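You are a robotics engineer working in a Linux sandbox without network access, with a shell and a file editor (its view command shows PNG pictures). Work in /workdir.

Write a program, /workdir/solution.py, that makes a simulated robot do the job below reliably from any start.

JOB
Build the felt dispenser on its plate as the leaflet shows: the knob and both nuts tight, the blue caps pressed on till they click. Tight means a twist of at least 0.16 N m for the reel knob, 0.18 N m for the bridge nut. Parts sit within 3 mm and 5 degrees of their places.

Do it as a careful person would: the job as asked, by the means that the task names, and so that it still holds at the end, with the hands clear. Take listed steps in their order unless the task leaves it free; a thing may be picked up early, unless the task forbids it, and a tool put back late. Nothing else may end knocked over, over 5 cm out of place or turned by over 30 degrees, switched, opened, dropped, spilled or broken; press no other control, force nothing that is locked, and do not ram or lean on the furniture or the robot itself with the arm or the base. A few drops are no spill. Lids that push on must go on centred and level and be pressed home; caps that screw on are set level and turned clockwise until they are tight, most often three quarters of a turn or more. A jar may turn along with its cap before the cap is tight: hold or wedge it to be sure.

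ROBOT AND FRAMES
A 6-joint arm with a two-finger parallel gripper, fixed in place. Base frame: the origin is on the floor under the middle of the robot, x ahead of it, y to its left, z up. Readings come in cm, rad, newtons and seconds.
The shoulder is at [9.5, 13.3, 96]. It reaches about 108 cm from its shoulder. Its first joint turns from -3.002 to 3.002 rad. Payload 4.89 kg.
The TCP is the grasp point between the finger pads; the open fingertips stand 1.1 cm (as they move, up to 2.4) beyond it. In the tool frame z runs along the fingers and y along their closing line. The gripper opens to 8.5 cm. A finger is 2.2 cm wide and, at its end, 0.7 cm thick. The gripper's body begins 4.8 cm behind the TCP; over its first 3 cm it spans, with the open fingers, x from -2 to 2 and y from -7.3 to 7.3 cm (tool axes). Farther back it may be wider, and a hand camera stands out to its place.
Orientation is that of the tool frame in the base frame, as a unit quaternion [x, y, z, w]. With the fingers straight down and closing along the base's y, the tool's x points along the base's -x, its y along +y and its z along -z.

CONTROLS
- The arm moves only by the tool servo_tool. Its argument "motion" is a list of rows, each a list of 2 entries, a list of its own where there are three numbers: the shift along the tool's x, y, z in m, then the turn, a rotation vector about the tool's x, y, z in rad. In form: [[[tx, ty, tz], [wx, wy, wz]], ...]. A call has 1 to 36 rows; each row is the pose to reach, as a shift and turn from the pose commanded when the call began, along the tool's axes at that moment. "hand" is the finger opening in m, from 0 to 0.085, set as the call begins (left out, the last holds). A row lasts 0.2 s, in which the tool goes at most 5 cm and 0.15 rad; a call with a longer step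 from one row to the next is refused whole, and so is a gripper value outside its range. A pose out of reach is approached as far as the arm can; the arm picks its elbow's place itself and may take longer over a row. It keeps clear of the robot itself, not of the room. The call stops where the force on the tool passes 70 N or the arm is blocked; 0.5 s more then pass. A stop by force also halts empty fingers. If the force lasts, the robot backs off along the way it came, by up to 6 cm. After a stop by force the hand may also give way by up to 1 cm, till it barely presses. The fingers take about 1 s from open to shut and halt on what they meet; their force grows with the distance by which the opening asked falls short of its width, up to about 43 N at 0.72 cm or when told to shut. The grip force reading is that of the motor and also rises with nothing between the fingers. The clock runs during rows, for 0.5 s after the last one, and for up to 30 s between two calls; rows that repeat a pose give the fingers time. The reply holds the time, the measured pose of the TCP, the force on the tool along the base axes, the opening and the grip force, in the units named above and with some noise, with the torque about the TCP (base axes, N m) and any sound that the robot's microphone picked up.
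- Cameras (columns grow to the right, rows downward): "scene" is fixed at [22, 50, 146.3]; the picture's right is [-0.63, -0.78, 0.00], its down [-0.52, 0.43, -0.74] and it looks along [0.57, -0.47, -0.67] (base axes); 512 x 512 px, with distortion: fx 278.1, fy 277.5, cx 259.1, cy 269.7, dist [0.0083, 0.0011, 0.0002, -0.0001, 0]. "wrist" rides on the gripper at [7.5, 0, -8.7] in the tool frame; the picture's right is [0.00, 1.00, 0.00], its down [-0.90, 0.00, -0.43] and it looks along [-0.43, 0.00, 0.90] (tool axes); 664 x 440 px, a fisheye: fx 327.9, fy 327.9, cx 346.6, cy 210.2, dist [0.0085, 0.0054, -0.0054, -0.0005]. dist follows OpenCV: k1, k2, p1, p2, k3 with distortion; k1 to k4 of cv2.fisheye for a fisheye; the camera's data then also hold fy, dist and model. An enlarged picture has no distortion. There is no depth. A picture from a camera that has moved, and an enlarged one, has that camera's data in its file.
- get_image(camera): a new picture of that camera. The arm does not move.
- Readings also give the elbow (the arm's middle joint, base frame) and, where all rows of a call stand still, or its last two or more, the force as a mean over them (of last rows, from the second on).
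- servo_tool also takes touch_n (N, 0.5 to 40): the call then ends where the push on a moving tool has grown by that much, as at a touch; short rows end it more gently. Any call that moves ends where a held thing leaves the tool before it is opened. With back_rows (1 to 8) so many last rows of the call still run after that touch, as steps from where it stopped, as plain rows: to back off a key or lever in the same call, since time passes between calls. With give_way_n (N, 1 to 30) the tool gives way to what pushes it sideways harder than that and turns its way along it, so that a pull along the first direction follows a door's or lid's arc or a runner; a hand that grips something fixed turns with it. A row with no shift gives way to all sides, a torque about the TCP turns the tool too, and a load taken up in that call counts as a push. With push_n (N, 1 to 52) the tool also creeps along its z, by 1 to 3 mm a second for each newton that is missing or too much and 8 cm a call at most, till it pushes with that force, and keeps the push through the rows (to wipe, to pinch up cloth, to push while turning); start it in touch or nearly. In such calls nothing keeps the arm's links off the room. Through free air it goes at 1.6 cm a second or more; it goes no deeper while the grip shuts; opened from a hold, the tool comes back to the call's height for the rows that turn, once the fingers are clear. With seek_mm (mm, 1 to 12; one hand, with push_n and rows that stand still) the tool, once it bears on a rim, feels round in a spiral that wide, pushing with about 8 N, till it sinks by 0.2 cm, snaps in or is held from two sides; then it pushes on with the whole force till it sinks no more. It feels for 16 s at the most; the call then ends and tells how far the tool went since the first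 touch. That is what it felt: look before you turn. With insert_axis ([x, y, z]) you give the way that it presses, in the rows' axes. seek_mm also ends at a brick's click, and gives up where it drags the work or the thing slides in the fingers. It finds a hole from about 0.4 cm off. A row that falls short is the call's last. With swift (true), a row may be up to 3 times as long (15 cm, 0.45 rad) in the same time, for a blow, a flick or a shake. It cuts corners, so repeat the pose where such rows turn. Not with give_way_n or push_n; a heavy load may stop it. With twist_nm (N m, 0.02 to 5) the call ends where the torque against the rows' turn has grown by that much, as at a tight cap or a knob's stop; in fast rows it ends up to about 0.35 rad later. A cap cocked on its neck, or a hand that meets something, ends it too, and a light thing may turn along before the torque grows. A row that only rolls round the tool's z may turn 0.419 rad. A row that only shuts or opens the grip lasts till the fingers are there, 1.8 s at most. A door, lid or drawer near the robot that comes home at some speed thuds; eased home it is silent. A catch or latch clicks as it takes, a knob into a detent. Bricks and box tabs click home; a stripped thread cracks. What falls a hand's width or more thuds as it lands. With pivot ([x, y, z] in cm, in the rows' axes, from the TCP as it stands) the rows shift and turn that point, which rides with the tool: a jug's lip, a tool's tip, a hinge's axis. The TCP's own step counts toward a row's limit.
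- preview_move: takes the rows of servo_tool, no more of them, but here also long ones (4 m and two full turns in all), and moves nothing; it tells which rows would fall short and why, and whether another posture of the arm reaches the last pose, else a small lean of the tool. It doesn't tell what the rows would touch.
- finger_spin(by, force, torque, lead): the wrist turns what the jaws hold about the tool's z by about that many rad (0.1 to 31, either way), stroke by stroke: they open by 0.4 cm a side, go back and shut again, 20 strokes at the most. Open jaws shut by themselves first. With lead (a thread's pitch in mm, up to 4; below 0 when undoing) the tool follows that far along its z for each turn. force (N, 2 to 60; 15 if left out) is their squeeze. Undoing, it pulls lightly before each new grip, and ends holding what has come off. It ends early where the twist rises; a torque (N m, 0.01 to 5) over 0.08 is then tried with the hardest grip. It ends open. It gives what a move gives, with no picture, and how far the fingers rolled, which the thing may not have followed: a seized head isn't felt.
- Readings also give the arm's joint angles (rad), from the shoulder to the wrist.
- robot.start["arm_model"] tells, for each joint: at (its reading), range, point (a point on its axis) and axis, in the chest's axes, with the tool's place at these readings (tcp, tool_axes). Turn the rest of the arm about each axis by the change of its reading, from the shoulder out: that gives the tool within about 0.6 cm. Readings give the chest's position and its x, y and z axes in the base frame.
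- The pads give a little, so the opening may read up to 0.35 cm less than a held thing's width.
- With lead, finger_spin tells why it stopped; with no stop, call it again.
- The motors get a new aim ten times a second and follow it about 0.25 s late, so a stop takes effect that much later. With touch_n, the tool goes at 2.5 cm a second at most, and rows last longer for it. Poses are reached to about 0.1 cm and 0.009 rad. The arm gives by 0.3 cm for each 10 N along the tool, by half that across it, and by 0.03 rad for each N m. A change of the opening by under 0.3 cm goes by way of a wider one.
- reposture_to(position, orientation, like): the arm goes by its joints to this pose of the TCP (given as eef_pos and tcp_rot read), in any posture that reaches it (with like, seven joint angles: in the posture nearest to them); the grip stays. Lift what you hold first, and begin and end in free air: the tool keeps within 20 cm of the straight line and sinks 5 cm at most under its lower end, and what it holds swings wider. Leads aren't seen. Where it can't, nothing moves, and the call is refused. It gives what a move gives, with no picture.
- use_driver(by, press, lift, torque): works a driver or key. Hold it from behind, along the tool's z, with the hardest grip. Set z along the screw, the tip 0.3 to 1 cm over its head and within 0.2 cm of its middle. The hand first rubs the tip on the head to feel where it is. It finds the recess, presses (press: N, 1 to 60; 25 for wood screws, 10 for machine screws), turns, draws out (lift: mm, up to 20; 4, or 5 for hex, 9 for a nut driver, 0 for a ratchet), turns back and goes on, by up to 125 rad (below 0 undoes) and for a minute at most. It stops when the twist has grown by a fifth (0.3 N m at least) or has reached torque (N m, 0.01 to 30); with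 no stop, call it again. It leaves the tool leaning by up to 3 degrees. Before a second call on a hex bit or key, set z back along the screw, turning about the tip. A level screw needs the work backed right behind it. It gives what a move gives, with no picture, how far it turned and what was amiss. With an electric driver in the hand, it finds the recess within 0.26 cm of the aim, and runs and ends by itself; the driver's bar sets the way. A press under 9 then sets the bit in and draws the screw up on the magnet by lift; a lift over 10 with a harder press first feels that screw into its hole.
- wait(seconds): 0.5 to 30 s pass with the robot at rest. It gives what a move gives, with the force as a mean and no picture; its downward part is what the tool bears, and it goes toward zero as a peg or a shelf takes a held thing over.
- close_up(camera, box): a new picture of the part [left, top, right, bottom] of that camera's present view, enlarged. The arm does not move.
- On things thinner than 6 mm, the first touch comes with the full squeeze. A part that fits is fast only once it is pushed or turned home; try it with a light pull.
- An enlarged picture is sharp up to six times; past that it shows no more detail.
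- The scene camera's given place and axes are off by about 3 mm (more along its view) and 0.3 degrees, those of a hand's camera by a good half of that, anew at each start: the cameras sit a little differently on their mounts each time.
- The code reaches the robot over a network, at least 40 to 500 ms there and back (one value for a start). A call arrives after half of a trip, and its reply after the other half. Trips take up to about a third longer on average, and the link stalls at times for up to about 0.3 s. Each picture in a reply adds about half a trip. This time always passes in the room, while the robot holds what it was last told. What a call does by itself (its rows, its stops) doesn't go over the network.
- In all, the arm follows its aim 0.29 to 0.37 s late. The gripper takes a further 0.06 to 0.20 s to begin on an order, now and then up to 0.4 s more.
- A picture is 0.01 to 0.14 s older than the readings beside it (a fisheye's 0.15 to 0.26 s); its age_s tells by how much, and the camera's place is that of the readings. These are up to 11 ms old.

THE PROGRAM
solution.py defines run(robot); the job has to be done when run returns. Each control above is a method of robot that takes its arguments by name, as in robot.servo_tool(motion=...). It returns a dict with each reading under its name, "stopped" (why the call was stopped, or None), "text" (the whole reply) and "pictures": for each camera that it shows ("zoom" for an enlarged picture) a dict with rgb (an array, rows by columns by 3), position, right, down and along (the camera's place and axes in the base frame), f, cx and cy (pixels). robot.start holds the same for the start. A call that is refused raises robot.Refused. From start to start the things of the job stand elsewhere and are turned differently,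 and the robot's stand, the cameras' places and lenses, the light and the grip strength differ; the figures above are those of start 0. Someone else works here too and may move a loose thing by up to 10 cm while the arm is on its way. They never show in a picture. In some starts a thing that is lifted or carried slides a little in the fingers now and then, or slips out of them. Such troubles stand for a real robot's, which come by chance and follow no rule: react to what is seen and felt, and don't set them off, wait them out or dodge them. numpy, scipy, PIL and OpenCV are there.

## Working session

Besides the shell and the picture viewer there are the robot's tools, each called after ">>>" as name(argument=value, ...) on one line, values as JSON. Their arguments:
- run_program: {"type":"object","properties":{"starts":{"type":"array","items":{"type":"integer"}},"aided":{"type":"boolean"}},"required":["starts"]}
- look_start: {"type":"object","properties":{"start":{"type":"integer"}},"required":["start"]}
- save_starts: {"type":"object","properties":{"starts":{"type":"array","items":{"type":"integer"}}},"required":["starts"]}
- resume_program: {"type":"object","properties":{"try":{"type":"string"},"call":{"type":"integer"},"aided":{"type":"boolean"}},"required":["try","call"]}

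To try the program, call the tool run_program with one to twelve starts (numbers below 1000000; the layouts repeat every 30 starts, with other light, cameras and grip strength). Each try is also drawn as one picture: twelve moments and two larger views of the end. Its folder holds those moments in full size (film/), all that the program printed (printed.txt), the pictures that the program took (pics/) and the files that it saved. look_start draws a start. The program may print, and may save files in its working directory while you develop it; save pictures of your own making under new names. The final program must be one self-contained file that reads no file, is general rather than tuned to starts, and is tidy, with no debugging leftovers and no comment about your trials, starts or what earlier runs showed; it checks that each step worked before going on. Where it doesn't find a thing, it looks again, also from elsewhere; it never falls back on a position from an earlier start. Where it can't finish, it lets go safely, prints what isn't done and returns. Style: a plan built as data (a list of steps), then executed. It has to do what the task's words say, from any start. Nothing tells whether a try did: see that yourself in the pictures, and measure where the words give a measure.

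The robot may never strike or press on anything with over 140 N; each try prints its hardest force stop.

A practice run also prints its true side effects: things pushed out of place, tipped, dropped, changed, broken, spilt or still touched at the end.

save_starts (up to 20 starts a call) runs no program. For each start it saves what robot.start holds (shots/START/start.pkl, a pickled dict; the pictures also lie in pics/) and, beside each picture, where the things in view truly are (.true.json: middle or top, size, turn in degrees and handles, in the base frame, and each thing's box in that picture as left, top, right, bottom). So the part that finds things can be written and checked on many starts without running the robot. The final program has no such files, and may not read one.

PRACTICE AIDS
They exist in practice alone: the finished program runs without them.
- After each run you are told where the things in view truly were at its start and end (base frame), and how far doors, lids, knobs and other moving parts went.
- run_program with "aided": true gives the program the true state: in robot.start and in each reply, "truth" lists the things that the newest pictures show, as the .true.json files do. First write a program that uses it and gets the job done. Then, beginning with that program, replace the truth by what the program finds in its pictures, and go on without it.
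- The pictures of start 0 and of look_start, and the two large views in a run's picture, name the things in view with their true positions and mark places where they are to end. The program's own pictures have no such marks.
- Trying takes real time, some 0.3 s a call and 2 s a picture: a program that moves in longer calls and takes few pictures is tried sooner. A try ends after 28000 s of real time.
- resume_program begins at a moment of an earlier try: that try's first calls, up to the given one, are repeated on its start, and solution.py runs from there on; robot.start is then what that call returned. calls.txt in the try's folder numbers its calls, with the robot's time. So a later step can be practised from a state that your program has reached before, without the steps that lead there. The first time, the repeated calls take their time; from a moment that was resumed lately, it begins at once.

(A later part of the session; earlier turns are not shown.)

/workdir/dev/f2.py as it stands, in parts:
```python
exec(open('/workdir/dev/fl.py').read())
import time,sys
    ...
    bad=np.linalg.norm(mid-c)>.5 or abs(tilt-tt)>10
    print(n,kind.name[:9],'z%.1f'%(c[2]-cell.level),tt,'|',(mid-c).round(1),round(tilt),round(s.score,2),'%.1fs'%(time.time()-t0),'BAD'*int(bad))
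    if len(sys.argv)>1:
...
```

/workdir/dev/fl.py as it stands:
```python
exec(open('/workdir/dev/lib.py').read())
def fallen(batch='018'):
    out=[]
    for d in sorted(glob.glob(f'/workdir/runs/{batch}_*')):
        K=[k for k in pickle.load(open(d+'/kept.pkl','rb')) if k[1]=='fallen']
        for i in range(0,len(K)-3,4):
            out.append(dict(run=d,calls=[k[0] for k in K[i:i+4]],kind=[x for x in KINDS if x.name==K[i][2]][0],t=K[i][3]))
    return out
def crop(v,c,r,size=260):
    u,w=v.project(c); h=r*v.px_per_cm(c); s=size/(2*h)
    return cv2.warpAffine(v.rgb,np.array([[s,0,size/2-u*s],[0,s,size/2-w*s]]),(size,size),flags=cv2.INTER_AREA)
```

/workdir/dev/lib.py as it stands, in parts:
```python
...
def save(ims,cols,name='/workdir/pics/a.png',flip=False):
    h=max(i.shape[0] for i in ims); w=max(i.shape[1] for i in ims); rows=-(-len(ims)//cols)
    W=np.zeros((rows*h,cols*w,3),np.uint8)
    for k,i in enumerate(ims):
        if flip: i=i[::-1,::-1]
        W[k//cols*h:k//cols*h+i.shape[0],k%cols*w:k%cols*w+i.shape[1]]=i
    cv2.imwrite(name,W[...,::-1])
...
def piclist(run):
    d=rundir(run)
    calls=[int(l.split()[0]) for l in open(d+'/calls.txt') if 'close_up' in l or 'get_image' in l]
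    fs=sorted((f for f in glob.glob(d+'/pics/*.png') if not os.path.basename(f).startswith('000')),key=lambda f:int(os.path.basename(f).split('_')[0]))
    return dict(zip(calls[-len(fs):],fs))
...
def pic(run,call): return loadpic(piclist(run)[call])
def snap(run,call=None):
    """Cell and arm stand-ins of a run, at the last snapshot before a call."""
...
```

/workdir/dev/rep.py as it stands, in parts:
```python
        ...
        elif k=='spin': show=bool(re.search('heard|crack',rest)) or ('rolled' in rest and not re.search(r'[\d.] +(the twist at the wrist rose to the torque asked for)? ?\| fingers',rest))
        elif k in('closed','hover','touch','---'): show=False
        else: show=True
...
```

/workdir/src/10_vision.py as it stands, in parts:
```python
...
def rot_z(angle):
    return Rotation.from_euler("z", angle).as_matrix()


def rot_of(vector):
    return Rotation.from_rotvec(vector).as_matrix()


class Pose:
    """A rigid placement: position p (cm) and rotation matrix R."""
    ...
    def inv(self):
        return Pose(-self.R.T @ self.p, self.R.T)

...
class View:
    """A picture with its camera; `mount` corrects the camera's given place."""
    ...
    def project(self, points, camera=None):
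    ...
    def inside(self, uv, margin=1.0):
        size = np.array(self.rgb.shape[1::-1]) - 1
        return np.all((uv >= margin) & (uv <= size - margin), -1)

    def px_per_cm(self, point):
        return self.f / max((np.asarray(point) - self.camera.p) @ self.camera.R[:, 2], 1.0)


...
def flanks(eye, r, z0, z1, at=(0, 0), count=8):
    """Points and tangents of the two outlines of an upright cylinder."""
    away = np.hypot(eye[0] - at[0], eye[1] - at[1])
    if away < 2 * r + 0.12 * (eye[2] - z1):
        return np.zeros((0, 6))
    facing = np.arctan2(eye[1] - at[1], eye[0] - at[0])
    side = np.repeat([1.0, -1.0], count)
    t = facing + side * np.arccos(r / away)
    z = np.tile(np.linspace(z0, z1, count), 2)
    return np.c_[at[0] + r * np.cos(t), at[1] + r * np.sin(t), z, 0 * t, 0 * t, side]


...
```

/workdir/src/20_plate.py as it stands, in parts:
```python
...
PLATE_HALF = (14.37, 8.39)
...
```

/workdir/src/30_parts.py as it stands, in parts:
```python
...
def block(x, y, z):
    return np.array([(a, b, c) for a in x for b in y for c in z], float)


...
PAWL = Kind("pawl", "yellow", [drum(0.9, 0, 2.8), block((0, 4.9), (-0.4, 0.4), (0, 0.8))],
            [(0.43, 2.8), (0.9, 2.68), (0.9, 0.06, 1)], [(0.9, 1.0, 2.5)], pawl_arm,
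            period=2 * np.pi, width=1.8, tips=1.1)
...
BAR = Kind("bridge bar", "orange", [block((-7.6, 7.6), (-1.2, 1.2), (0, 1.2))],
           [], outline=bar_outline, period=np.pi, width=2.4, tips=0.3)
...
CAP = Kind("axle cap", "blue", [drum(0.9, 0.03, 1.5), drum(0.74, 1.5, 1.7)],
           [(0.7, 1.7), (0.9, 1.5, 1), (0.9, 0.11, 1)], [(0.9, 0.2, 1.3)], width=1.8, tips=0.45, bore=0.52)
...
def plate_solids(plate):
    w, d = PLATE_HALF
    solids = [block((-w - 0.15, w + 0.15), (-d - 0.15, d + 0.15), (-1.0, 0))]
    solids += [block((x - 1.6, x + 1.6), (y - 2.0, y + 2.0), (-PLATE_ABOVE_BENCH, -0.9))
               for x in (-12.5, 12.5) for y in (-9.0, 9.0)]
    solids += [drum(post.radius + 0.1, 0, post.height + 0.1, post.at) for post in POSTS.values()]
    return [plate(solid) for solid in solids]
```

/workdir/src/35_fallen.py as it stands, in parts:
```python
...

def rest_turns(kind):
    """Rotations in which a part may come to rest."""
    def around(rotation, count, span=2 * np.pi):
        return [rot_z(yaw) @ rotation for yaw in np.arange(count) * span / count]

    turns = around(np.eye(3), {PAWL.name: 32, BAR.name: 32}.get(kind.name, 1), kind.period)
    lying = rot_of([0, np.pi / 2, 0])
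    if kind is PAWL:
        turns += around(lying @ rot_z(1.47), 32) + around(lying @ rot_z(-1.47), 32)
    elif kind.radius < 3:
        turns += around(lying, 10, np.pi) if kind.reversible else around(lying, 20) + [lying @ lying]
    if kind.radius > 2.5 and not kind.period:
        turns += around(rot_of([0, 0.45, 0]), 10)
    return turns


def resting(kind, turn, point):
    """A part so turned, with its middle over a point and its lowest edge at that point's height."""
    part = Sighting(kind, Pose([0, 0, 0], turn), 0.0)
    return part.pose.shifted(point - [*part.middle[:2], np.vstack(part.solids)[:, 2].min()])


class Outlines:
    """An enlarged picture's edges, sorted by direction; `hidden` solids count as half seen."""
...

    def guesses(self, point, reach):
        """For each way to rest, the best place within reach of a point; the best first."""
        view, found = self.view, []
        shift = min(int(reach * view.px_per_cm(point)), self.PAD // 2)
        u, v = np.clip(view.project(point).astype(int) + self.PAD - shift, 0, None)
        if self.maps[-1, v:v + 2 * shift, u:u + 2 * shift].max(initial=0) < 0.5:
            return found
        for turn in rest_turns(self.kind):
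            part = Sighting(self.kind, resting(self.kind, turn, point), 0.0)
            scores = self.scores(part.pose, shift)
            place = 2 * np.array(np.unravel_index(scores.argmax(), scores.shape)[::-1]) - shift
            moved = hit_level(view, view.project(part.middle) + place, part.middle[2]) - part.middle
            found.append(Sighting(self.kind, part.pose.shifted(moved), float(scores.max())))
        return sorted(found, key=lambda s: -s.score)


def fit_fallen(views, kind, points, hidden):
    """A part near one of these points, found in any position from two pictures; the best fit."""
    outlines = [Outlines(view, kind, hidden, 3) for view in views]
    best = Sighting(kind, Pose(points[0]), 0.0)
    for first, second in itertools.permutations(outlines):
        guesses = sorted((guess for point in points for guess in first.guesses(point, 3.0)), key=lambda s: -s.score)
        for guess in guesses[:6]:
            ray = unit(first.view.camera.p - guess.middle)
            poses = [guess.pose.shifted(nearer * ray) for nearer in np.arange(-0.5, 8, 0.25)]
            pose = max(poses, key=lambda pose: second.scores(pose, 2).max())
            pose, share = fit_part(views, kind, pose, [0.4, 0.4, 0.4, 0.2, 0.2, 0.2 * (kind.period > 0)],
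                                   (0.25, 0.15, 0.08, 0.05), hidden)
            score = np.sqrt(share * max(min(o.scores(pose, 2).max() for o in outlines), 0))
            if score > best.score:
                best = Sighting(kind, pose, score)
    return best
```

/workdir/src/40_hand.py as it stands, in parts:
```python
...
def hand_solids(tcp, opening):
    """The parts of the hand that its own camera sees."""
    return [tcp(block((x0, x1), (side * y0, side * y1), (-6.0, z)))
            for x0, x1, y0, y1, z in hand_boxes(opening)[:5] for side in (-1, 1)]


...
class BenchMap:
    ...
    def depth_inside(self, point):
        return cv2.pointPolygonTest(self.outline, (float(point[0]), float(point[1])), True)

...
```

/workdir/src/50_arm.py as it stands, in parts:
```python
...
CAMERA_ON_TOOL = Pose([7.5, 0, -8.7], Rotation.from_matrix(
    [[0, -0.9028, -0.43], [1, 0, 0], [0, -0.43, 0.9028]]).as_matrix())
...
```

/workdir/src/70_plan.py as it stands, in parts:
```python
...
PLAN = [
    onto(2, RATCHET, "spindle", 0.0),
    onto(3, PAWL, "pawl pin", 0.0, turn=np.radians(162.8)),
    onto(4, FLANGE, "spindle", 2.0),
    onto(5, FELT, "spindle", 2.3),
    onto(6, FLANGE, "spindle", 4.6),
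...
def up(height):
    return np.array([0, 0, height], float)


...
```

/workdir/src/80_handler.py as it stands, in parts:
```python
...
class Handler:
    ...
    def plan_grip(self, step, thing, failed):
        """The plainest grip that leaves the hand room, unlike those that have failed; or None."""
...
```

```bash
cd /workdir && sed -i "s/elif k in('closed','hover','touch','---'): show=False/elif k=='pull': show=n[0]>.1\n        elif k in('closed','hover','touch','---','turn','laid','cpu'): show=False/" dev/rep.py && python3 dev/rep.py 019 150; tail -25 runs/019_start28/dbg.txt
```

```text
== 019_start23
== 019_start24
   [298 982s] axle cap | grip  axle cap [40.5 11.7] 0.3 [5.76 0.24 0.   0.   1.2 ]
   [304 991s] axle cap | aside  [37.   0.  -0.1] 0.24
== 019_start25
   [30 51s]  | loose  18
   [90 185s] felt reel | down  [-0.02 -0.02  2.19] [0.7 0.9 0.2] True
   [91 204s] felt reel | seek  [-0.09 -0.01 -0.03] [ 3.5 -2.   8.3]  | the tool went since the first touch: [-0.05, 0.01, -0.02]
   [170 512s] spacer | near  [0.02 0.  ] 0.64
   [188 549s] spacer | near  [0.03 0.01] 0.6
   [212 599s] bridge bar | down  [-0.05 -0.09  1.17] [0.5 1.9 0.5] True
   [213 604s] bridge bar | seek  [-0.07  0.    0.57] [0.2 0.8 0.6] stopped in row 10: it sank and bears again, or is held from two sides; the commanded pose is now the measured one |
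   [214 606s] bridge bar | down  [-0.04  0.02  0.56] [ 1.9 -0.5  0.2] True
   [215 606s] bridge bar | held  [-0.02 -0.01 -0.07] [ 0.7 -3.2  0.2] 0.99 2.42
   [216 610s] bridge bar | seek  [ 0.11  0.02 -0.09] [ 0.3 -0.4 -0.2] stopped in row 10: it sank and bears again, or is held from two sides; the commanded pose is now the measured on
== 019_start26
   [90 190s] reel flange | grip  reel flange [-29.7  28.4] 0.3 [0.35 0.24 0.   0.   1.2 ]
   [96 203s] reel flange | aside  [-29.   14.   -0.1] 0.24
   [216 618s] bridge bar | down  [-0.01  0.02  0.58] [ 0.   0.  -0.4] True
   [217 618s] bridge bar | held  [-0.02 -0.   -0.06] [ 0.2 -3.   0.2] 0.92 2.41
   [218 636s] bridge bar | seek  [ 0.13  0.01 -0.15] [-0.8 -9.   6.7]  | the tool went since the first touch: [0.08, -0.01, -0.17]
   [313 1150s] axle cap | grip  axle cap [33.2 28.5] 0.3 [6.2  0.24 0.   0.   1.2 ]
   [318 1162s] axle cap | aside  [29.  16.  -0.1] 0.24
== 019_start27
   [207 540s] bridge bar | held  [-0.04  0.    0.2 ] [-0.6  0.   0.1] 0.99 2.36
   [211 546s] bridge bar | down  [ 0.12 -0.06  1.15] [0.3 0.  0.2] True
   [212 552s] bridge bar | seek  [ 0.02 -0.05 -0.1 ] [-0.2 -0.4  0.9] stopped in row 10: it sank and bears again, or is held from two sides; the commanded pose is now the measured on
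== 019_start28
   [39 78s] ratchet wheel | held  [ 0.04 -0.01  0.3 ] [0.1 0.4 0. ] 0.82 2.59
   [176 525s] spacer | check  [0.08 0.01 0.02] -0.0 0.57
   [201 580s] bridge bar | down  [ 0.03 -0.1   0.8 ] [-0.9 -0.8 -2.2] True
   [202 580s] bridge bar | held  [-0.04 -0.   -0.04] [ 0.1 -3.8 -0.1] 0.94 2.37
   [203 586s] bridge bar | seek  [ 0.01 -0.05 -0.06] [-0.2  0.8 -0.1] stopped in row 10: it sank and bears again, or is held from two sides; the commanded pose is now the measured on
   [298 1083s] axle cap | lost  axle cap
   [308 1101s] axle cap | lost  axle cap
   [318 1119s] axle cap | lost  axle cap
   [326 1134s] axle cap | Unfinished  no axle cap was found
== 019_start29
   [195 519s] spacer | check  [ 0.02  0.02 -0.03] -0.0 0.61
   [209 543s] bridge bar | down  [-0.11  0.02  1.15] [ 1.  -0.3  1.4] True
   [210 547s] bridge bar | seek  [-0.04 -0.01 -0.05] [0.1 1.  0.9] stopped in row 10: it sank and bears again, or is held from two sides; the commanded pose is now the measured one |
== 019_start44
== 019_start45
   [30 45s]  | loose  18
   [34 57s] ratchet wheel | near  [-0.11 -0.  ] 0.0
   [101 176s] reel flange | grip  reel flange [-32.8  27.6] 0.3 [0.35 0.24 0.   0.   1.2 ]
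   [107 185s] reel flange | aside  [-29.   16.   -0.1] 0.24
   [191 495s] spacer | check  [ 0.01  0.04 -0.06] -0.0 0.61
   [227 556s] bridge nut | grip  bridge nut [ 7.  10.3] 0.15 [ 5.93 -0.12  0.5   0.    1.2 ]
   [233 566s] bridge nut | aside  [ 7.  16.  -0.1] -0.12
   [263 766s] bridge nut | grip  bridge nut [  6.9 -11.1] 0.26 [0.09 0.   0.   0.   0.7 ]
   [301 982s] guide roller | grip  guide roller [  0.  -10.8] 0.44 [ 6.11  0.   -0.5   0.    1.2 ]
== 019_start46
   [77 153s] felt reel | grip  felt reel [-37.6  20.1] 0.35 [0.44 0.12 0.   0.   1.2 ]
   [82 164s] felt reel | aside  [-35.   12.   -0.1] 0.11
   [187 534s] spacer | near  [-0.02 -0.02] 0.6
   [211 585s] bridge bar | down  [-0.08  0.02  1.19] [0.3 0.5 2.7] True
   [212 589s] bridge bar | seek  [-0.04  0.03 -0.03] [-0.2 -0.4  1.9] stopped in row 10: it sank and bears again, or is held from two sides; the commanded pose is now the measured on
== 019_start51
   [143 452s] pinch roller | down  [ 0.01 -0.02  3.54] [-0.3  2.6 -2.6] True
   [144 477s] pinch roller | seek  [-0.02  0.09 -0.01] [ 8.8 -7.2  4.4]  | the tool went since the first touch: [-0.04, 0.11, 0.0]
   [189 566s] spacer | held  [0.11 0.04 0.24] [ 0.4  1.3 -0. ] 0.78 1.77
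   [198 584s] bridge bar | grip  bridge bar [30.6 25.9] 0.3 [ 5.56  0.12 -1.5   0.    1.2 ]
   [205 597s] bridge bar | aside  [37.  10.  -0.1] 0.12
== 019_start52
   [30 56s]  | loose  18
   [47 98s] pawl | grip  pawl [  1.9 -10.5] 0.35 [-0.04  0.12  0.    0.    1.2 ]
   [53 111s] pawl | aside  [-27.  -4.  -0.] 0.12
   [230 641s] bridge nut | near  [ 0.24 -0.11] 0.0
[265 1019s] --- step 14
[267 1024s] grip guide roller [ 40.7 -13.6] 0.6 [5.67 0.   0.   0.   1.2 ] 
[269 1026s]  near [-0.01 -0.03] 0.84
[271 1032s]  closed 3.05 37.5 [-0.02 -0.03  3.4 ] [-0.2 -0.4 -0.4]
[273 1037s]    held [ 0.   -0.01 -0.03] [ 0.2 -0.  -0. ] 0.95 3.05
[274 1039s]  hover -0.04 [-0.04 -0.01  0.  ]
[275 1043s]  down [-0.03 -0.06  0.05] [ 0.  -0.2  3. ] False
[275 1043s]  done True
[278 1046s]  check [-0.    0.    0.05] -0.0 0.83
[278 1046s] --- step 15
[282 1053s] grip axle cap [29.6  6.3] 0.6 [5.93 0.   0.   0.   1.2 ] 
[284 1056s]  near [-0.   -0.03] 0.94
[288 1064s]  closed 1.78 38.3 [ 0.04 -0.03  2.88] [-0.1  0.4  0. ]
[290 1070s]    held [-0.01 -0.   -0.  ] [-0.3  0.4  0. ] 0.99 1.78
[291 1072s]  hover 0.05 [ 0.04 -0.02 -0.03]
[292 1073s]  down [ 0.07 -0.02  0.01] [-1.2  0.   4.2] False
[293 1076s]  press [-6.6 -2.  20.2]  | heard: snap
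[293 1076s]  done True
[296 1080s]  check [ 0.02  0.04 -0.06] 0.0 0.96
[296 1080s] --- step 16
[298 1083s] lost axle cap
[308 1101s] lost axle cap
[318 1119s] lost axle cap
[326 1134s] Unfinished no axle cap was found
[327 1137s] cpu 15 wall 1248
```

```bash
cd /workdir && head -3 runs/019_start28/dbg.txt && python3 - <<'E'
exec(open('/workdir/dev/fl.py').read())
run='019_start28'; L=piclist(run); c=np.array([73.1,-1.5,74.8]); ims=[]
b=snap(run)
for k in sorted(L):
    if k<32 or k>296:
        v=View(pic(run,k),b.arm.mount)
        if v.inside(v.project(c),10):
            im=crop(v,c,4,220); cv2.putText(im,str(k),(3,14),0,.5,(255,255,0)); ims.append(im)
save(ims,6)
E
ls shots/28 shots/28/pics 2>/dev/null
```

```text
[16 28s] leaflet [-6.  21.5  0. ] 0.0
[30 54s] plate [63.969  5.087 76.988] -1.5715 [-0.006  0.129  0.123] [0.0025 0.     0.0007] 0.89
[30 54s] loose [('spacer', 0.94), ('pawl', 0.91), ('axle cap', 0.91), ('felt reel', 0.9), ('pinch roller', 0.89), ('knurled roller', 0.89), ('reel flange', 0.88), ('bridge nut', 0.88), ('reel flange', 0.87), ('ratchet wheel', 0.87), ('guide roller', 0.85), ('guide roller', 0.81), ('reel knob', 0.78), ('spacer', 0.73), ('axle cap', 0.71), ('bridge nut', 0.71), ('bridge bar', 0.68)]
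shots/28:
pics
start.pkl

shots/28/pics:
000_scene.json
000_scene.png
000_scene.true.json
000_wrist.json
000_wrist.png
000_wrist.true.json
```

View /workdir/pics/a.png

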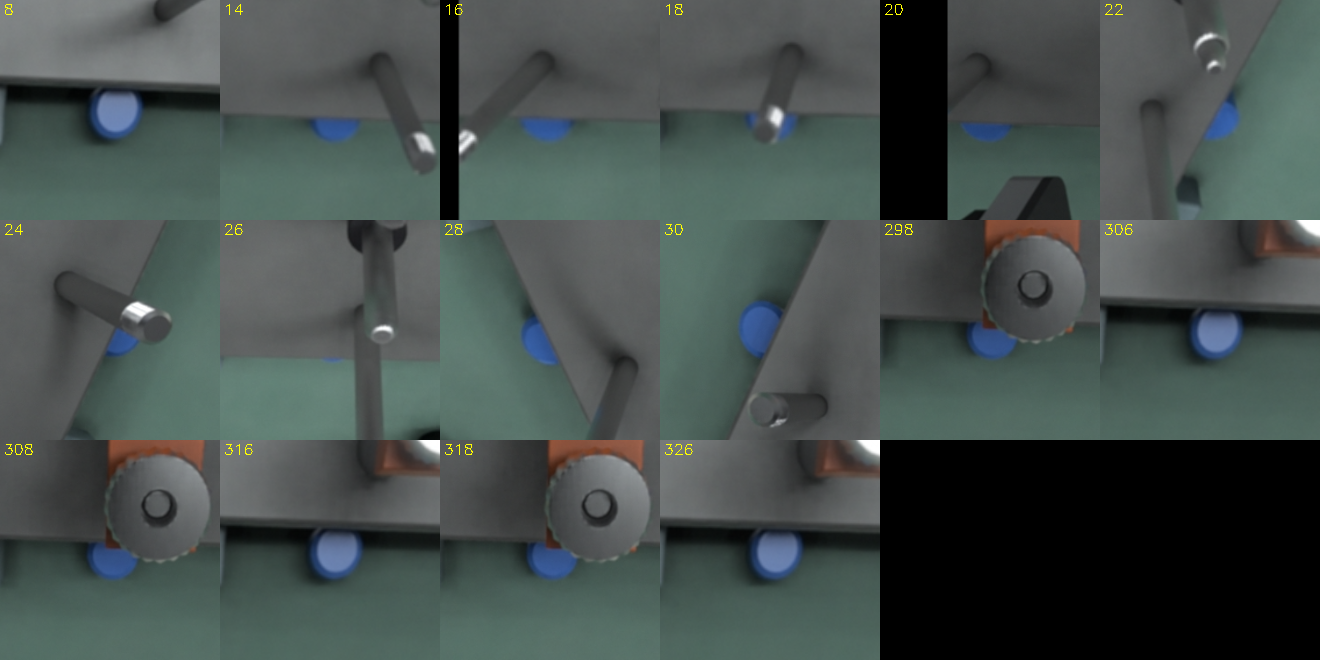

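```bash
cd /workdir && cat > dev/h1.py <<'E'
exec(open('/workdir/dev/lib.py').read())
import time
for call in (31,120,230,400):
    b=snap('019_start28',call); cell=b.cell
    t=min((s for s in cell.loose if s.kind is CAP),key=lambda s:np.linalg.norm(s.pose.p[:2]-[73.1,-1.5]))
    t0=time.time(); print(len(cell.built),cell.plate.inv()(t.pose.p).round(2)); b.plan_grip(PLAN[-1],t,[]); print(round(time.time()-t0,1))
E
python3 dev/h1.py
```

```text
0 [ 6.52  9.17 -3.  ]
grip axle cap [6.4 9. ] -0.26 [-0.   -0.24  0.5   0.    1.2 ] 
1.5
5 [ 6.52  9.17 -3.  ]
grip axle cap [6.4 9. ] -0.26 [-0.   -0.24  0.5   0.    1.2 ] 
1.6
12 [ 6.47  9.13 -3.  ]
grip axle cap [6.3 8.9] -0.3 [-0.   -0.24  0.5   0.    1.2 ] 
1.9
16 [ 6.47  9.13 -3.  ]
grip axle cap [6.3 8.9] -0.3 [-0.   -0.24  0.5   0.    1.2 ] 
2.1
```

```bash
cd /workdir && python3 dev/f2.py 0 14 19 56 24 36 26 41 4 13 45 63 2>/dev/null
```

```text
0 ratchet w z4.1 0 | [ 0.1 -0.  -1.4] 176 0.46 0.9s BAD
14 ratchet w z1.1 180 | [-0.  -0.1  0.1] 13 0.57 0.8s BAD
19 bridge nu z1.4 90 | [-0.7  2.1 -0.7] 93 0.61 0.9s BAD
56 bridge nu z1.3 90 | [-2.7 -2.  -0.4] 179 0.78 0.9s BAD
24 felt reel z2.7 35 | [ 0.1  0.1 -0.1] 20 0.35 0.7s BAD
36 felt reel z2.6 34 | [-1.8  0.6 -0.6] 85 0.36 0.8s BAD
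26 reel knob z1.9 95 | [ 0.3 -0.2  0.6] 85 0.38 0.9s BAD
41 spacer z2.6 36 | [ 0.4  1.3 -1.5] 4 0.35 0.7s BAD
4 reel knob z1.7 90 | [ 0.1 -0.1 -0.3] 90 0.64 0.9s 
13 axle cap z1.0 90 | [ 0.  -0.1 -0.1] 89 0.71 0.8s 
45 guide rol z4.6 90 | [0.  0.  0.1] 90 0.56 0.8s 
63 reel knob z1.4 66 | [-0.1  0.  -0.1] 68 0.59 0.9s 
```

View /workdir/pics/a.png

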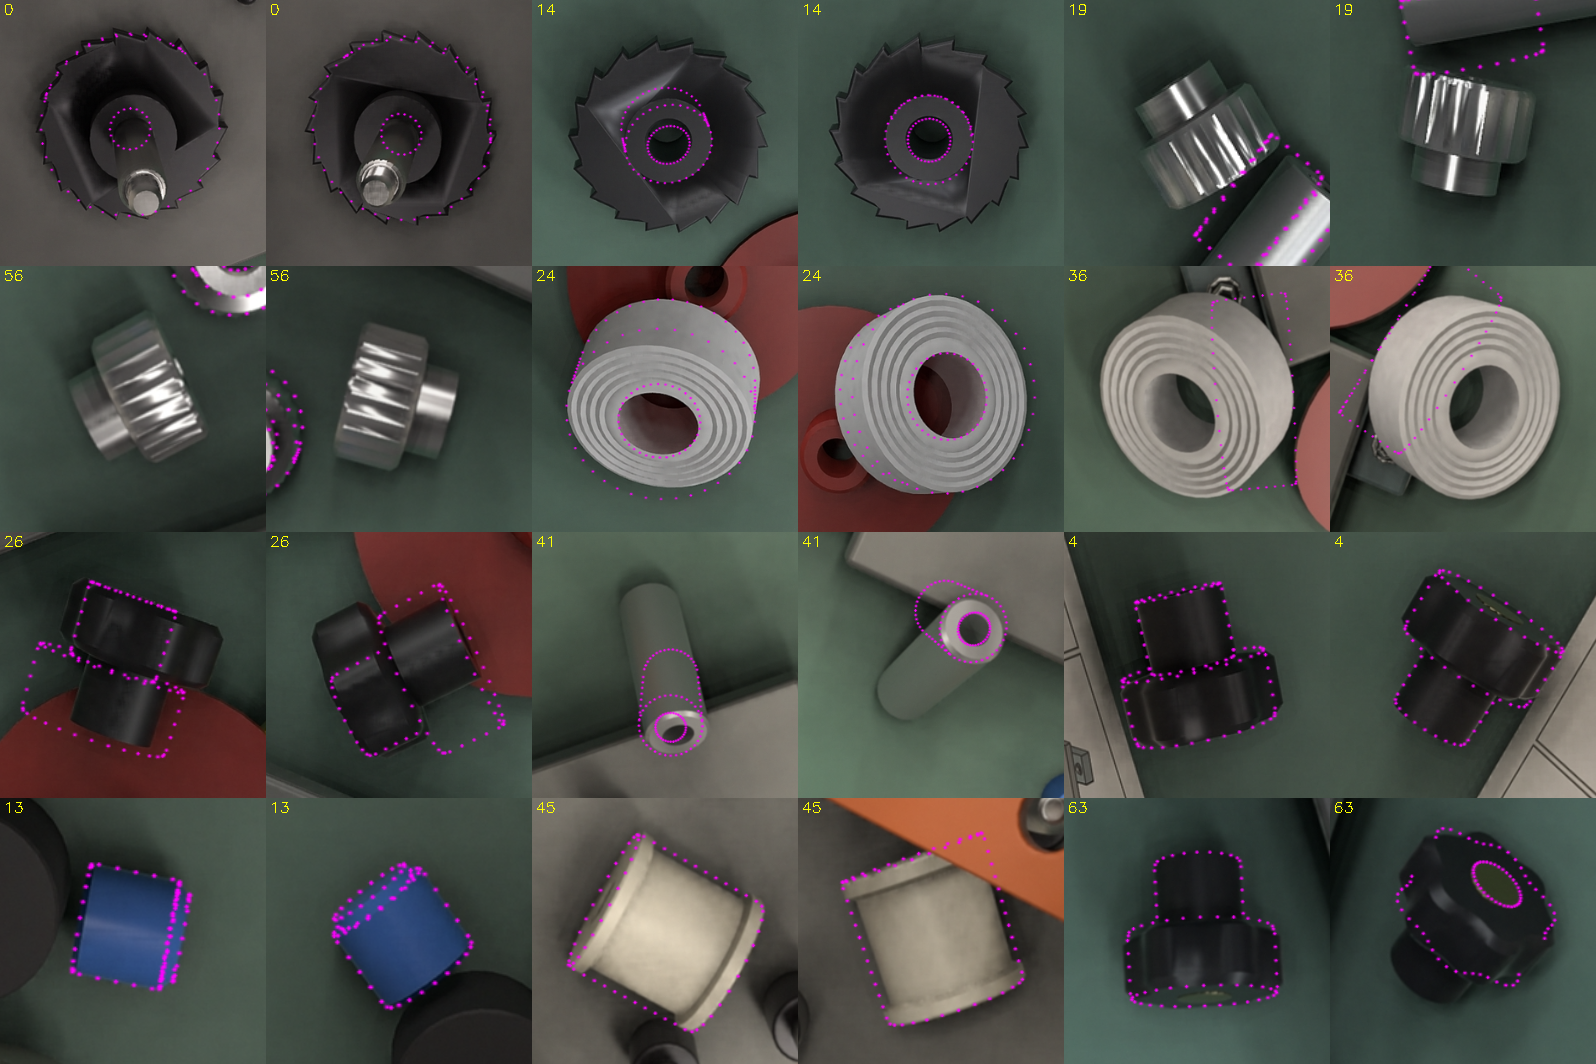

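```bash
cd /workdir && python3 - <<'E'
p='src/35_fallen.py'; s=open(p).read()
a=s.index('def rest_turns'); b=s.index('def resting')
s=s[:a]+'''def rest_turns(kind, leaning):
    """Rotations in which a part may come to rest on a level; with `leaning`, also against an edge."""
    def around(tilt, count, span=2 * np.pi, roll=0.0):
        return [rot_z(yaw) @ rot_of([0, tilt, 0]) @ rot_z(roll) for yaw in np.arange(count) * span / count]

    if kind is BAR:
        return around(0, 32, np.pi) + around(0.3, 64) * leaning
    if kind is PAWL:
        return around(0, 32) + around(np.pi / 2, 32, roll=1.47) + around(np.pi / 2, 32, roll=-1.47)
    turns = around(0, 1) + (around(0.35, 8) + around(0.65, 12)) * leaning
    if kind.reversible:
        return turns + around(np.pi / 2, 10, np.pi)
    if kind.radius < 2:
        turns += around(np.pi / 2, 20) + around(1.15, 16) * leaning
    return turns + around(np.pi, 1)


'''+s[b:]
s=s.replace("def guesses(self, point, reach):","def guesses(self, point, reach, leaning):")
s=s.replace("rest_turns(self.kind):","rest_turns(self.kind, leaning):")
s=s.replace("first.guesses(point, 3.0))","first.guesses(point, 3.0, True))")
s=s.replace("guesses[:6]","guesses[:10]")
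open(p,'w').write(s)
p='src/10_vision.py'; s=open(p).read()
s=s.replace("if away < 2 * r + 0.12 * (eye[2] - z1):","if away < 2 * r + 0.12 * max(eye[2] - z1, 0):")
open(p,'w').write(s)
p='dev/fl.py'; s=open(p).read()
s+='''
def scene_of(F,n):
    f=F[n]; c=np.array(f['t']['centre']); b=snap(f['run'],f['calls'][0]); cell=b.cell
    V=[View(pic(f['run'],k),b.arm.mount) for k in f['calls']]
    hidden=plate_solids(cell.plate)[1:]+[s for t in cell.built+[l for l in cell.loose] if np.linalg.norm(t.middle-c)>1 for s in t.solids]
    for g in F[:n]:
        if g['run']==f['run']:
            z=np.array(g['t']['size']); m=g['t']['centre']
            hidden.append(Pose(m,rot_z(np.radians(g['t'].get('yaw',0))*0))(block(*[(-z[j]/2.4,z[j]/2.4) for j in range(3)])))
    return f,c,b,V,hidden
'''
open(p,'w').write(s)
p='dev/f2.py'; s=open(p).read()
a=s.index("    f=F[n]"); b=s.index("    t0=")
s=s[:a]+"    f,c,b,V,hidden=scene_of(F,n); kind=f['kind']; cell=b.cell\n"+s[b:]
s=s.replace("    print(n,","    if bad or len(sys.argv)>1 or s.score<.55: print(n,")
open(p,'w').write(s)
E
time python3 dev/f2.py; python3 -c "
exec(open('/workdir/dev/fl.py').read())
F=fallen(); print(F[7]['t'],F[30]['t'])"
```

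```text
1 pawl z4.5 0 | [ 0.  -0.1  0.1] 1 0.51 1.4s 
9 bridge ba z4.3 90 | [ 0.1  0.7 -0.4] 11 0.22 1.3s BAD
12 axle cap z9.0 0 | [ 0.  -0.  -0.1] 1 0.4 1.1s 
14 ratchet w z1.1 180 | [-0.1  0.4 -0.5] 17 0.59 0.9s BAD
19 bridge nu z1.4 90 | [-0.7  2.1 -0.7] 93 0.61 1.1s BAD
22 ratchet w z1.1 180 | [ 0.1  0.  -0.1] 7 0.84 0.9s BAD
24 felt reel z2.7 35 | [ 0.1 -0.  -0. ] 35 0.45 0.9s 
25 reel flan z4.4 0 | [ 0.1  0.  -2.3] 179 0.69 1.0s BAD
26 reel knob z1.9 95 | [-0.1 -0.8 -0. ] 18 0.36 1.0s BAD
36 felt reel z2.6 34 | [-1.8  0.6 -0.6] 85 0.36 0.9s BAD
40 spacer z8.6 1 | [ 1.5  0.4 -5.1] 79 0.41 1.0s BAD
43 bridge nu z13.4 9 | [  1.7   0.5 -12.7] 80 0.45 1.1s BAD
45 guide rol z4.6 90 | [ 0.  -0.  -0.4] 85 0.41 0.8s 
47 axle cap z9.2 36 | [ 0.8 -1.6 -7.2] 97 0.29 1.0s BAD
48 reel flan z11.8 36 | [  0.7  -0.5 -10.5] 0 0.0 0.4s BAD
49 felt reel z5.9 90 | [-0.  -0.  -0.1] 90 0.42 0.8s 
51 reel knob z12.4 0 | [-2.2 -3.  -2.5] 28 0.08 0.6s BAD
54 spacer z5.5 0 | [-0.8  0.7  0.1] 27 0.35 0.9s BAD
56 bridge nu z1.3 90 | [-2.7 -2.  -0.5] 1 0.75 1.2s BAD
{'name': 'spacer', 'centre': [72.0, -12.4, 74.9], 'size': [1.8, 1.8, 5.0], 'yaw': -69.0, 'tilt': 90, 'foot_top_z': [73.8, 76.0]} {'name': 'bridge bar', 'centre': [73.5, -9.8, 76.9], 'size': [2.4, 15.2, 1.2], 'yaw': -50.0, 'tilt': 18, 'foot_top_z': [74.0, 79.8]}
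real	1m18.589s
user	1m15.348s
sys	0m2.675s
```

```bash
cd /workdir && python3 - <<'E'
p='src/35_fallen.py'; s=open(p).read()
s=s.replace("""    if kind.radius < 2:
        turns += around(np.pi / 2, 20) + around(1.15, 16) * leaning
    return turns + around(np.pi, 1)
""","""    if kind.radius < 2:
        turns += around(np.pi / 2, 20) + around(1.15, 16) * leaning + around(np.pi, 1)
    return turns
""")
open(p,'w').write(s)
E
cat > dev/f3.py <<'E'
exec(open('/workdir/dev/fl.py').read())
import time,sys
F=fallen()
def tiles(cell):
    w,d=PLATE_HALF
    on=[cell.plate([x,y,0]) for x in np.linspace(-w+3,w-3,4) for y in (-5.5,0,5.5)]
    off=[p for p in cell.bench.points[::14,::14].reshape(-1,3)*[1,1,0]+up(cell.level) if cell.bench.depth_inside(p)>-2]
    return on+off
for n in range(len(F)):
    f,c,b,V,hidden=scene_of(F,n); kind=f['kind']; cell=b.cell
    if c[2]-cell.level>5.2: continue
    v=V[0]; t0=time.time()
    o=Outlines(v,kind,hidden+hand_solids(v.given*CAMERA_ON_TOOL.inv(),8.5),3)
    G=[g for p in tiles(cell) if v.inside(v.project(p),-20) for g in o.guesses(p,4.0,False)[:1]]
    G.sort(key=lambda g:-g.score)
    ok=[np.linalg.norm(v.project(g.middle)-v.project(c))/v.px_per_cm(c)<2.5 for g in G]
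    r=ok.index(True) if any(ok) else -1
    print(n,kind.name[:9],'z%.1f'%(c[2]-cell.level),f['t']['tilt'],'rank',r,round(G[r].score,2),'wrong',[round(g.score,2) for g,k in zip(G,ok) if not k][:3],'%.1fs'%(time.time()-t0))
E
python3 dev/f3.py
```

```text
0 ratchet w z4.1 0 rank 0 0.46 wrong [0.39, 0.38, 0.37] 0.3s
1 pawl z4.5 0 rank 0 0.44 wrong [0.38, 0.36, 0.08] 0.5s
2 reel flan z2.7 18 rank 0 0.68 wrong [] 0.2s
3 felt reel z1.2 180 rank 0 0.95 wrong [0.34, 0.34, 0.33] 0.3s
4 reel knob z1.7 90 rank 3 0.56 wrong [0.58, 0.57, 0.57] 0.8s
5 pinch rol z1.6 180 rank 0 0.95 wrong [0.44, 0.39, 0.36] 0.4s
6 knurled r z4.6 90 rank 0 0.66 wrong [0.23, 0.22, 0.19] 0.3s
7 spacer z1.0 90 rank 0 0.9 wrong [0.6, 0.58, 0.58] 0.4s
8 spacer z4.0 90 rank 0 0.68 wrong [0.42, 0.41, 0.39] 0.4s
9 bridge ba z4.3 90 rank 0 0.32 wrong [0.18, 0.16, 0.16] 0.4s
10 guide rol z1.6 90 rank 0 0.75 wrong [0.31, 0.3, 0.27] 0.3s
13 axle cap z1.0 90 rank 0 0.66 wrong [] 0.2s
14 ratchet w z1.1 180 rank 0 0.47 wrong [0.17, 0.16, 0.16] 0.2s
15 reel knob z1.5 180 rank 0 0.79 wrong [0.3, 0.21, 0.2] 0.5s
16 knurled r z4.6 90 rank 0 0.68 wrong [0.09, 0.08, 0.07] 0.2s
17 spacer z1.0 90 rank 2 0.58 wrong [0.74, 0.65, 0.55] 0.4s
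18 bridge ba z2.0 16 rank 0 0.38 wrong [0.12, 0.08] 0.3s
19 bridge nu z1.4 90 rank 0 0.58 wrong [0.58, 0.48, 0.46] 0.5s
20 guide rol z4.6 0 rank 0 0.95 wrong [0.65, 0.61, 0.58] 0.5s
21 axle cap z4.0 90 rank 0 0.79 wrong [0.11, 0.1] 0.2s
22 ratchet w z1.1 180 rank 0 0.83 wrong [0.17, 0.16, 0.15] 0.2s
23 pawl z0.8 90 rank 0 0.84 wrong [0.35, 0.17] 0.4s
24 felt reel z2.7 35 rank 7 0.34 wrong [0.57, 0.57, 0.51] 0.4s
25 reel flan z4.4 0 rank 0 0.46 wrong [0.16, 0.14, 0.13] 0.2s
26 reel knob z1.9 95 rank 9 0.37 wrong [0.49, 0.48, 0.44] 0.7s
27 knurled r z1.6 90 rank 0 0.69 wrong [0.26, 0.25, 0.18] 0.3s
28 spacer z1.0 90 rank 0 0.84 wrong [0.49, 0.4, 0.39] 0.3s
29 spacer z1.0 90 rank 0 0.77 wrong [0.71, 0.63, 0.44] 0.4s
30 bridge ba z3.0 18 rank 0 0.52 wrong [0.46, 0.16, 0.14] 0.4s
31 bridge nu z4.1 0 rank 0 0.94 wrong [0.59, 0.58, 0.5] 0.8s
33 axle cap z4.0 90 rank 0 0.76 wrong [] 0.2s
34 pawl z3.8 90 rank 0 0.74 wrong [0.33] 0.5s
35 reel flan z2.9 21 rank 0 0.66 wrong [0.17, 0.14, 0.11] 0.2s
36 felt reel z2.6 34 rank 19 0.27 wrong [0.62, 0.6, 0.5] 0.4s
37 reel knob z1.7 90 rank 0 0.59 wrong [0.41, 0.39, 0.38] 0.5s
38 pinch rol z1.6 180 rank 0 0.96 wrong [0.24, 0.23, 0.15] 0.2s
39 knurled r z4.6 0 rank 0 0.87 wrong [0.32, 0.29, 0.21] 0.3s
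41 spacer z2.6 36 rank 0 0.54 wrong [0.49, 0.48, 0.42] 0.4s
44 bridge nu z4.1 0 rank 0 0.96 wrong [0.53, 0.52, 0.47] 0.8s
45 guide rol z4.6 90 rank 21 0.25 wrong [0.65, 0.53, 0.52] 0.4s
46 axle cap z4.0 90 rank 0 0.74 wrong [0.23, 0.11, 0.1] 0.3s
50 reel flan z3.0 24 rank 3 0.49 wrong [0.91, 0.56, 0.53] 0.2s
52 knurled r z4.5 90 rank 0 0.68 wrong [0.17, 0.17, 0.15] 0.3s
53 spacer z0.9 90 rank 0 0.78 wrong [0.72, 0.68, 0.67] 0.5s
55 bridge ba z0.6 180 rank 0 0.7 wrong [0.39, 0.27] 0.3s
56 bridge nu z1.3 90 rank -1 0.03 wrong [0.89, 0.87, 0.63] 0.9s
57 guide rol z4.5 0 rank 0 0.85 wrong [0.6, 0.6, 0.51] 0.4s
58 guide rol z1.5 90 rank 0 0.81 wrong [0.42, 0.31, 0.3] 0.3s
59 axle cap z3.8 0 rank 0 0.91 wrong [] 0.2s
60 ratchet w z4.0 0 rank 0 0.92 wrong [0.37, 0.37, 0.35] 0.2s
61 felt reel z2.4 30 rank 0 0.86 wrong [0.66, 0.65, 0.49] 0.3s
62 reel flan z2.7 20 rank 1 0.62 wrong [0.83, 0.2, 0.19] 0.2s
63 reel knob z1.4 66 rank 4 0.49 wrong [0.57, 0.52, 0.52] 1.0s
64 pinch rol z1.5 90 rank 0 0.69 wrong [0.63, 0.48, 0.43] 0.4s
66 spacer z0.9 90 rank 0 0.76 wrong [0.68, 0.64, 0.63] 0.5s
67 spacer z0.9 90 rank 0 0.66 wrong [0.42, 0.41, 0.38] 0.4s
68 bridge ba z3.6 180 rank 0 0.76 wrong [0.41, 0.29, 0.28] 0.5s
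70 guide rol z4.5 0 rank 0 0.86 wrong [0.31, 0.3, 0.3] 0.3s
71 axle cap z5.0 0 rank 0 0.85 wrong [0.59, 0.55, 0.36] 0.3s
```

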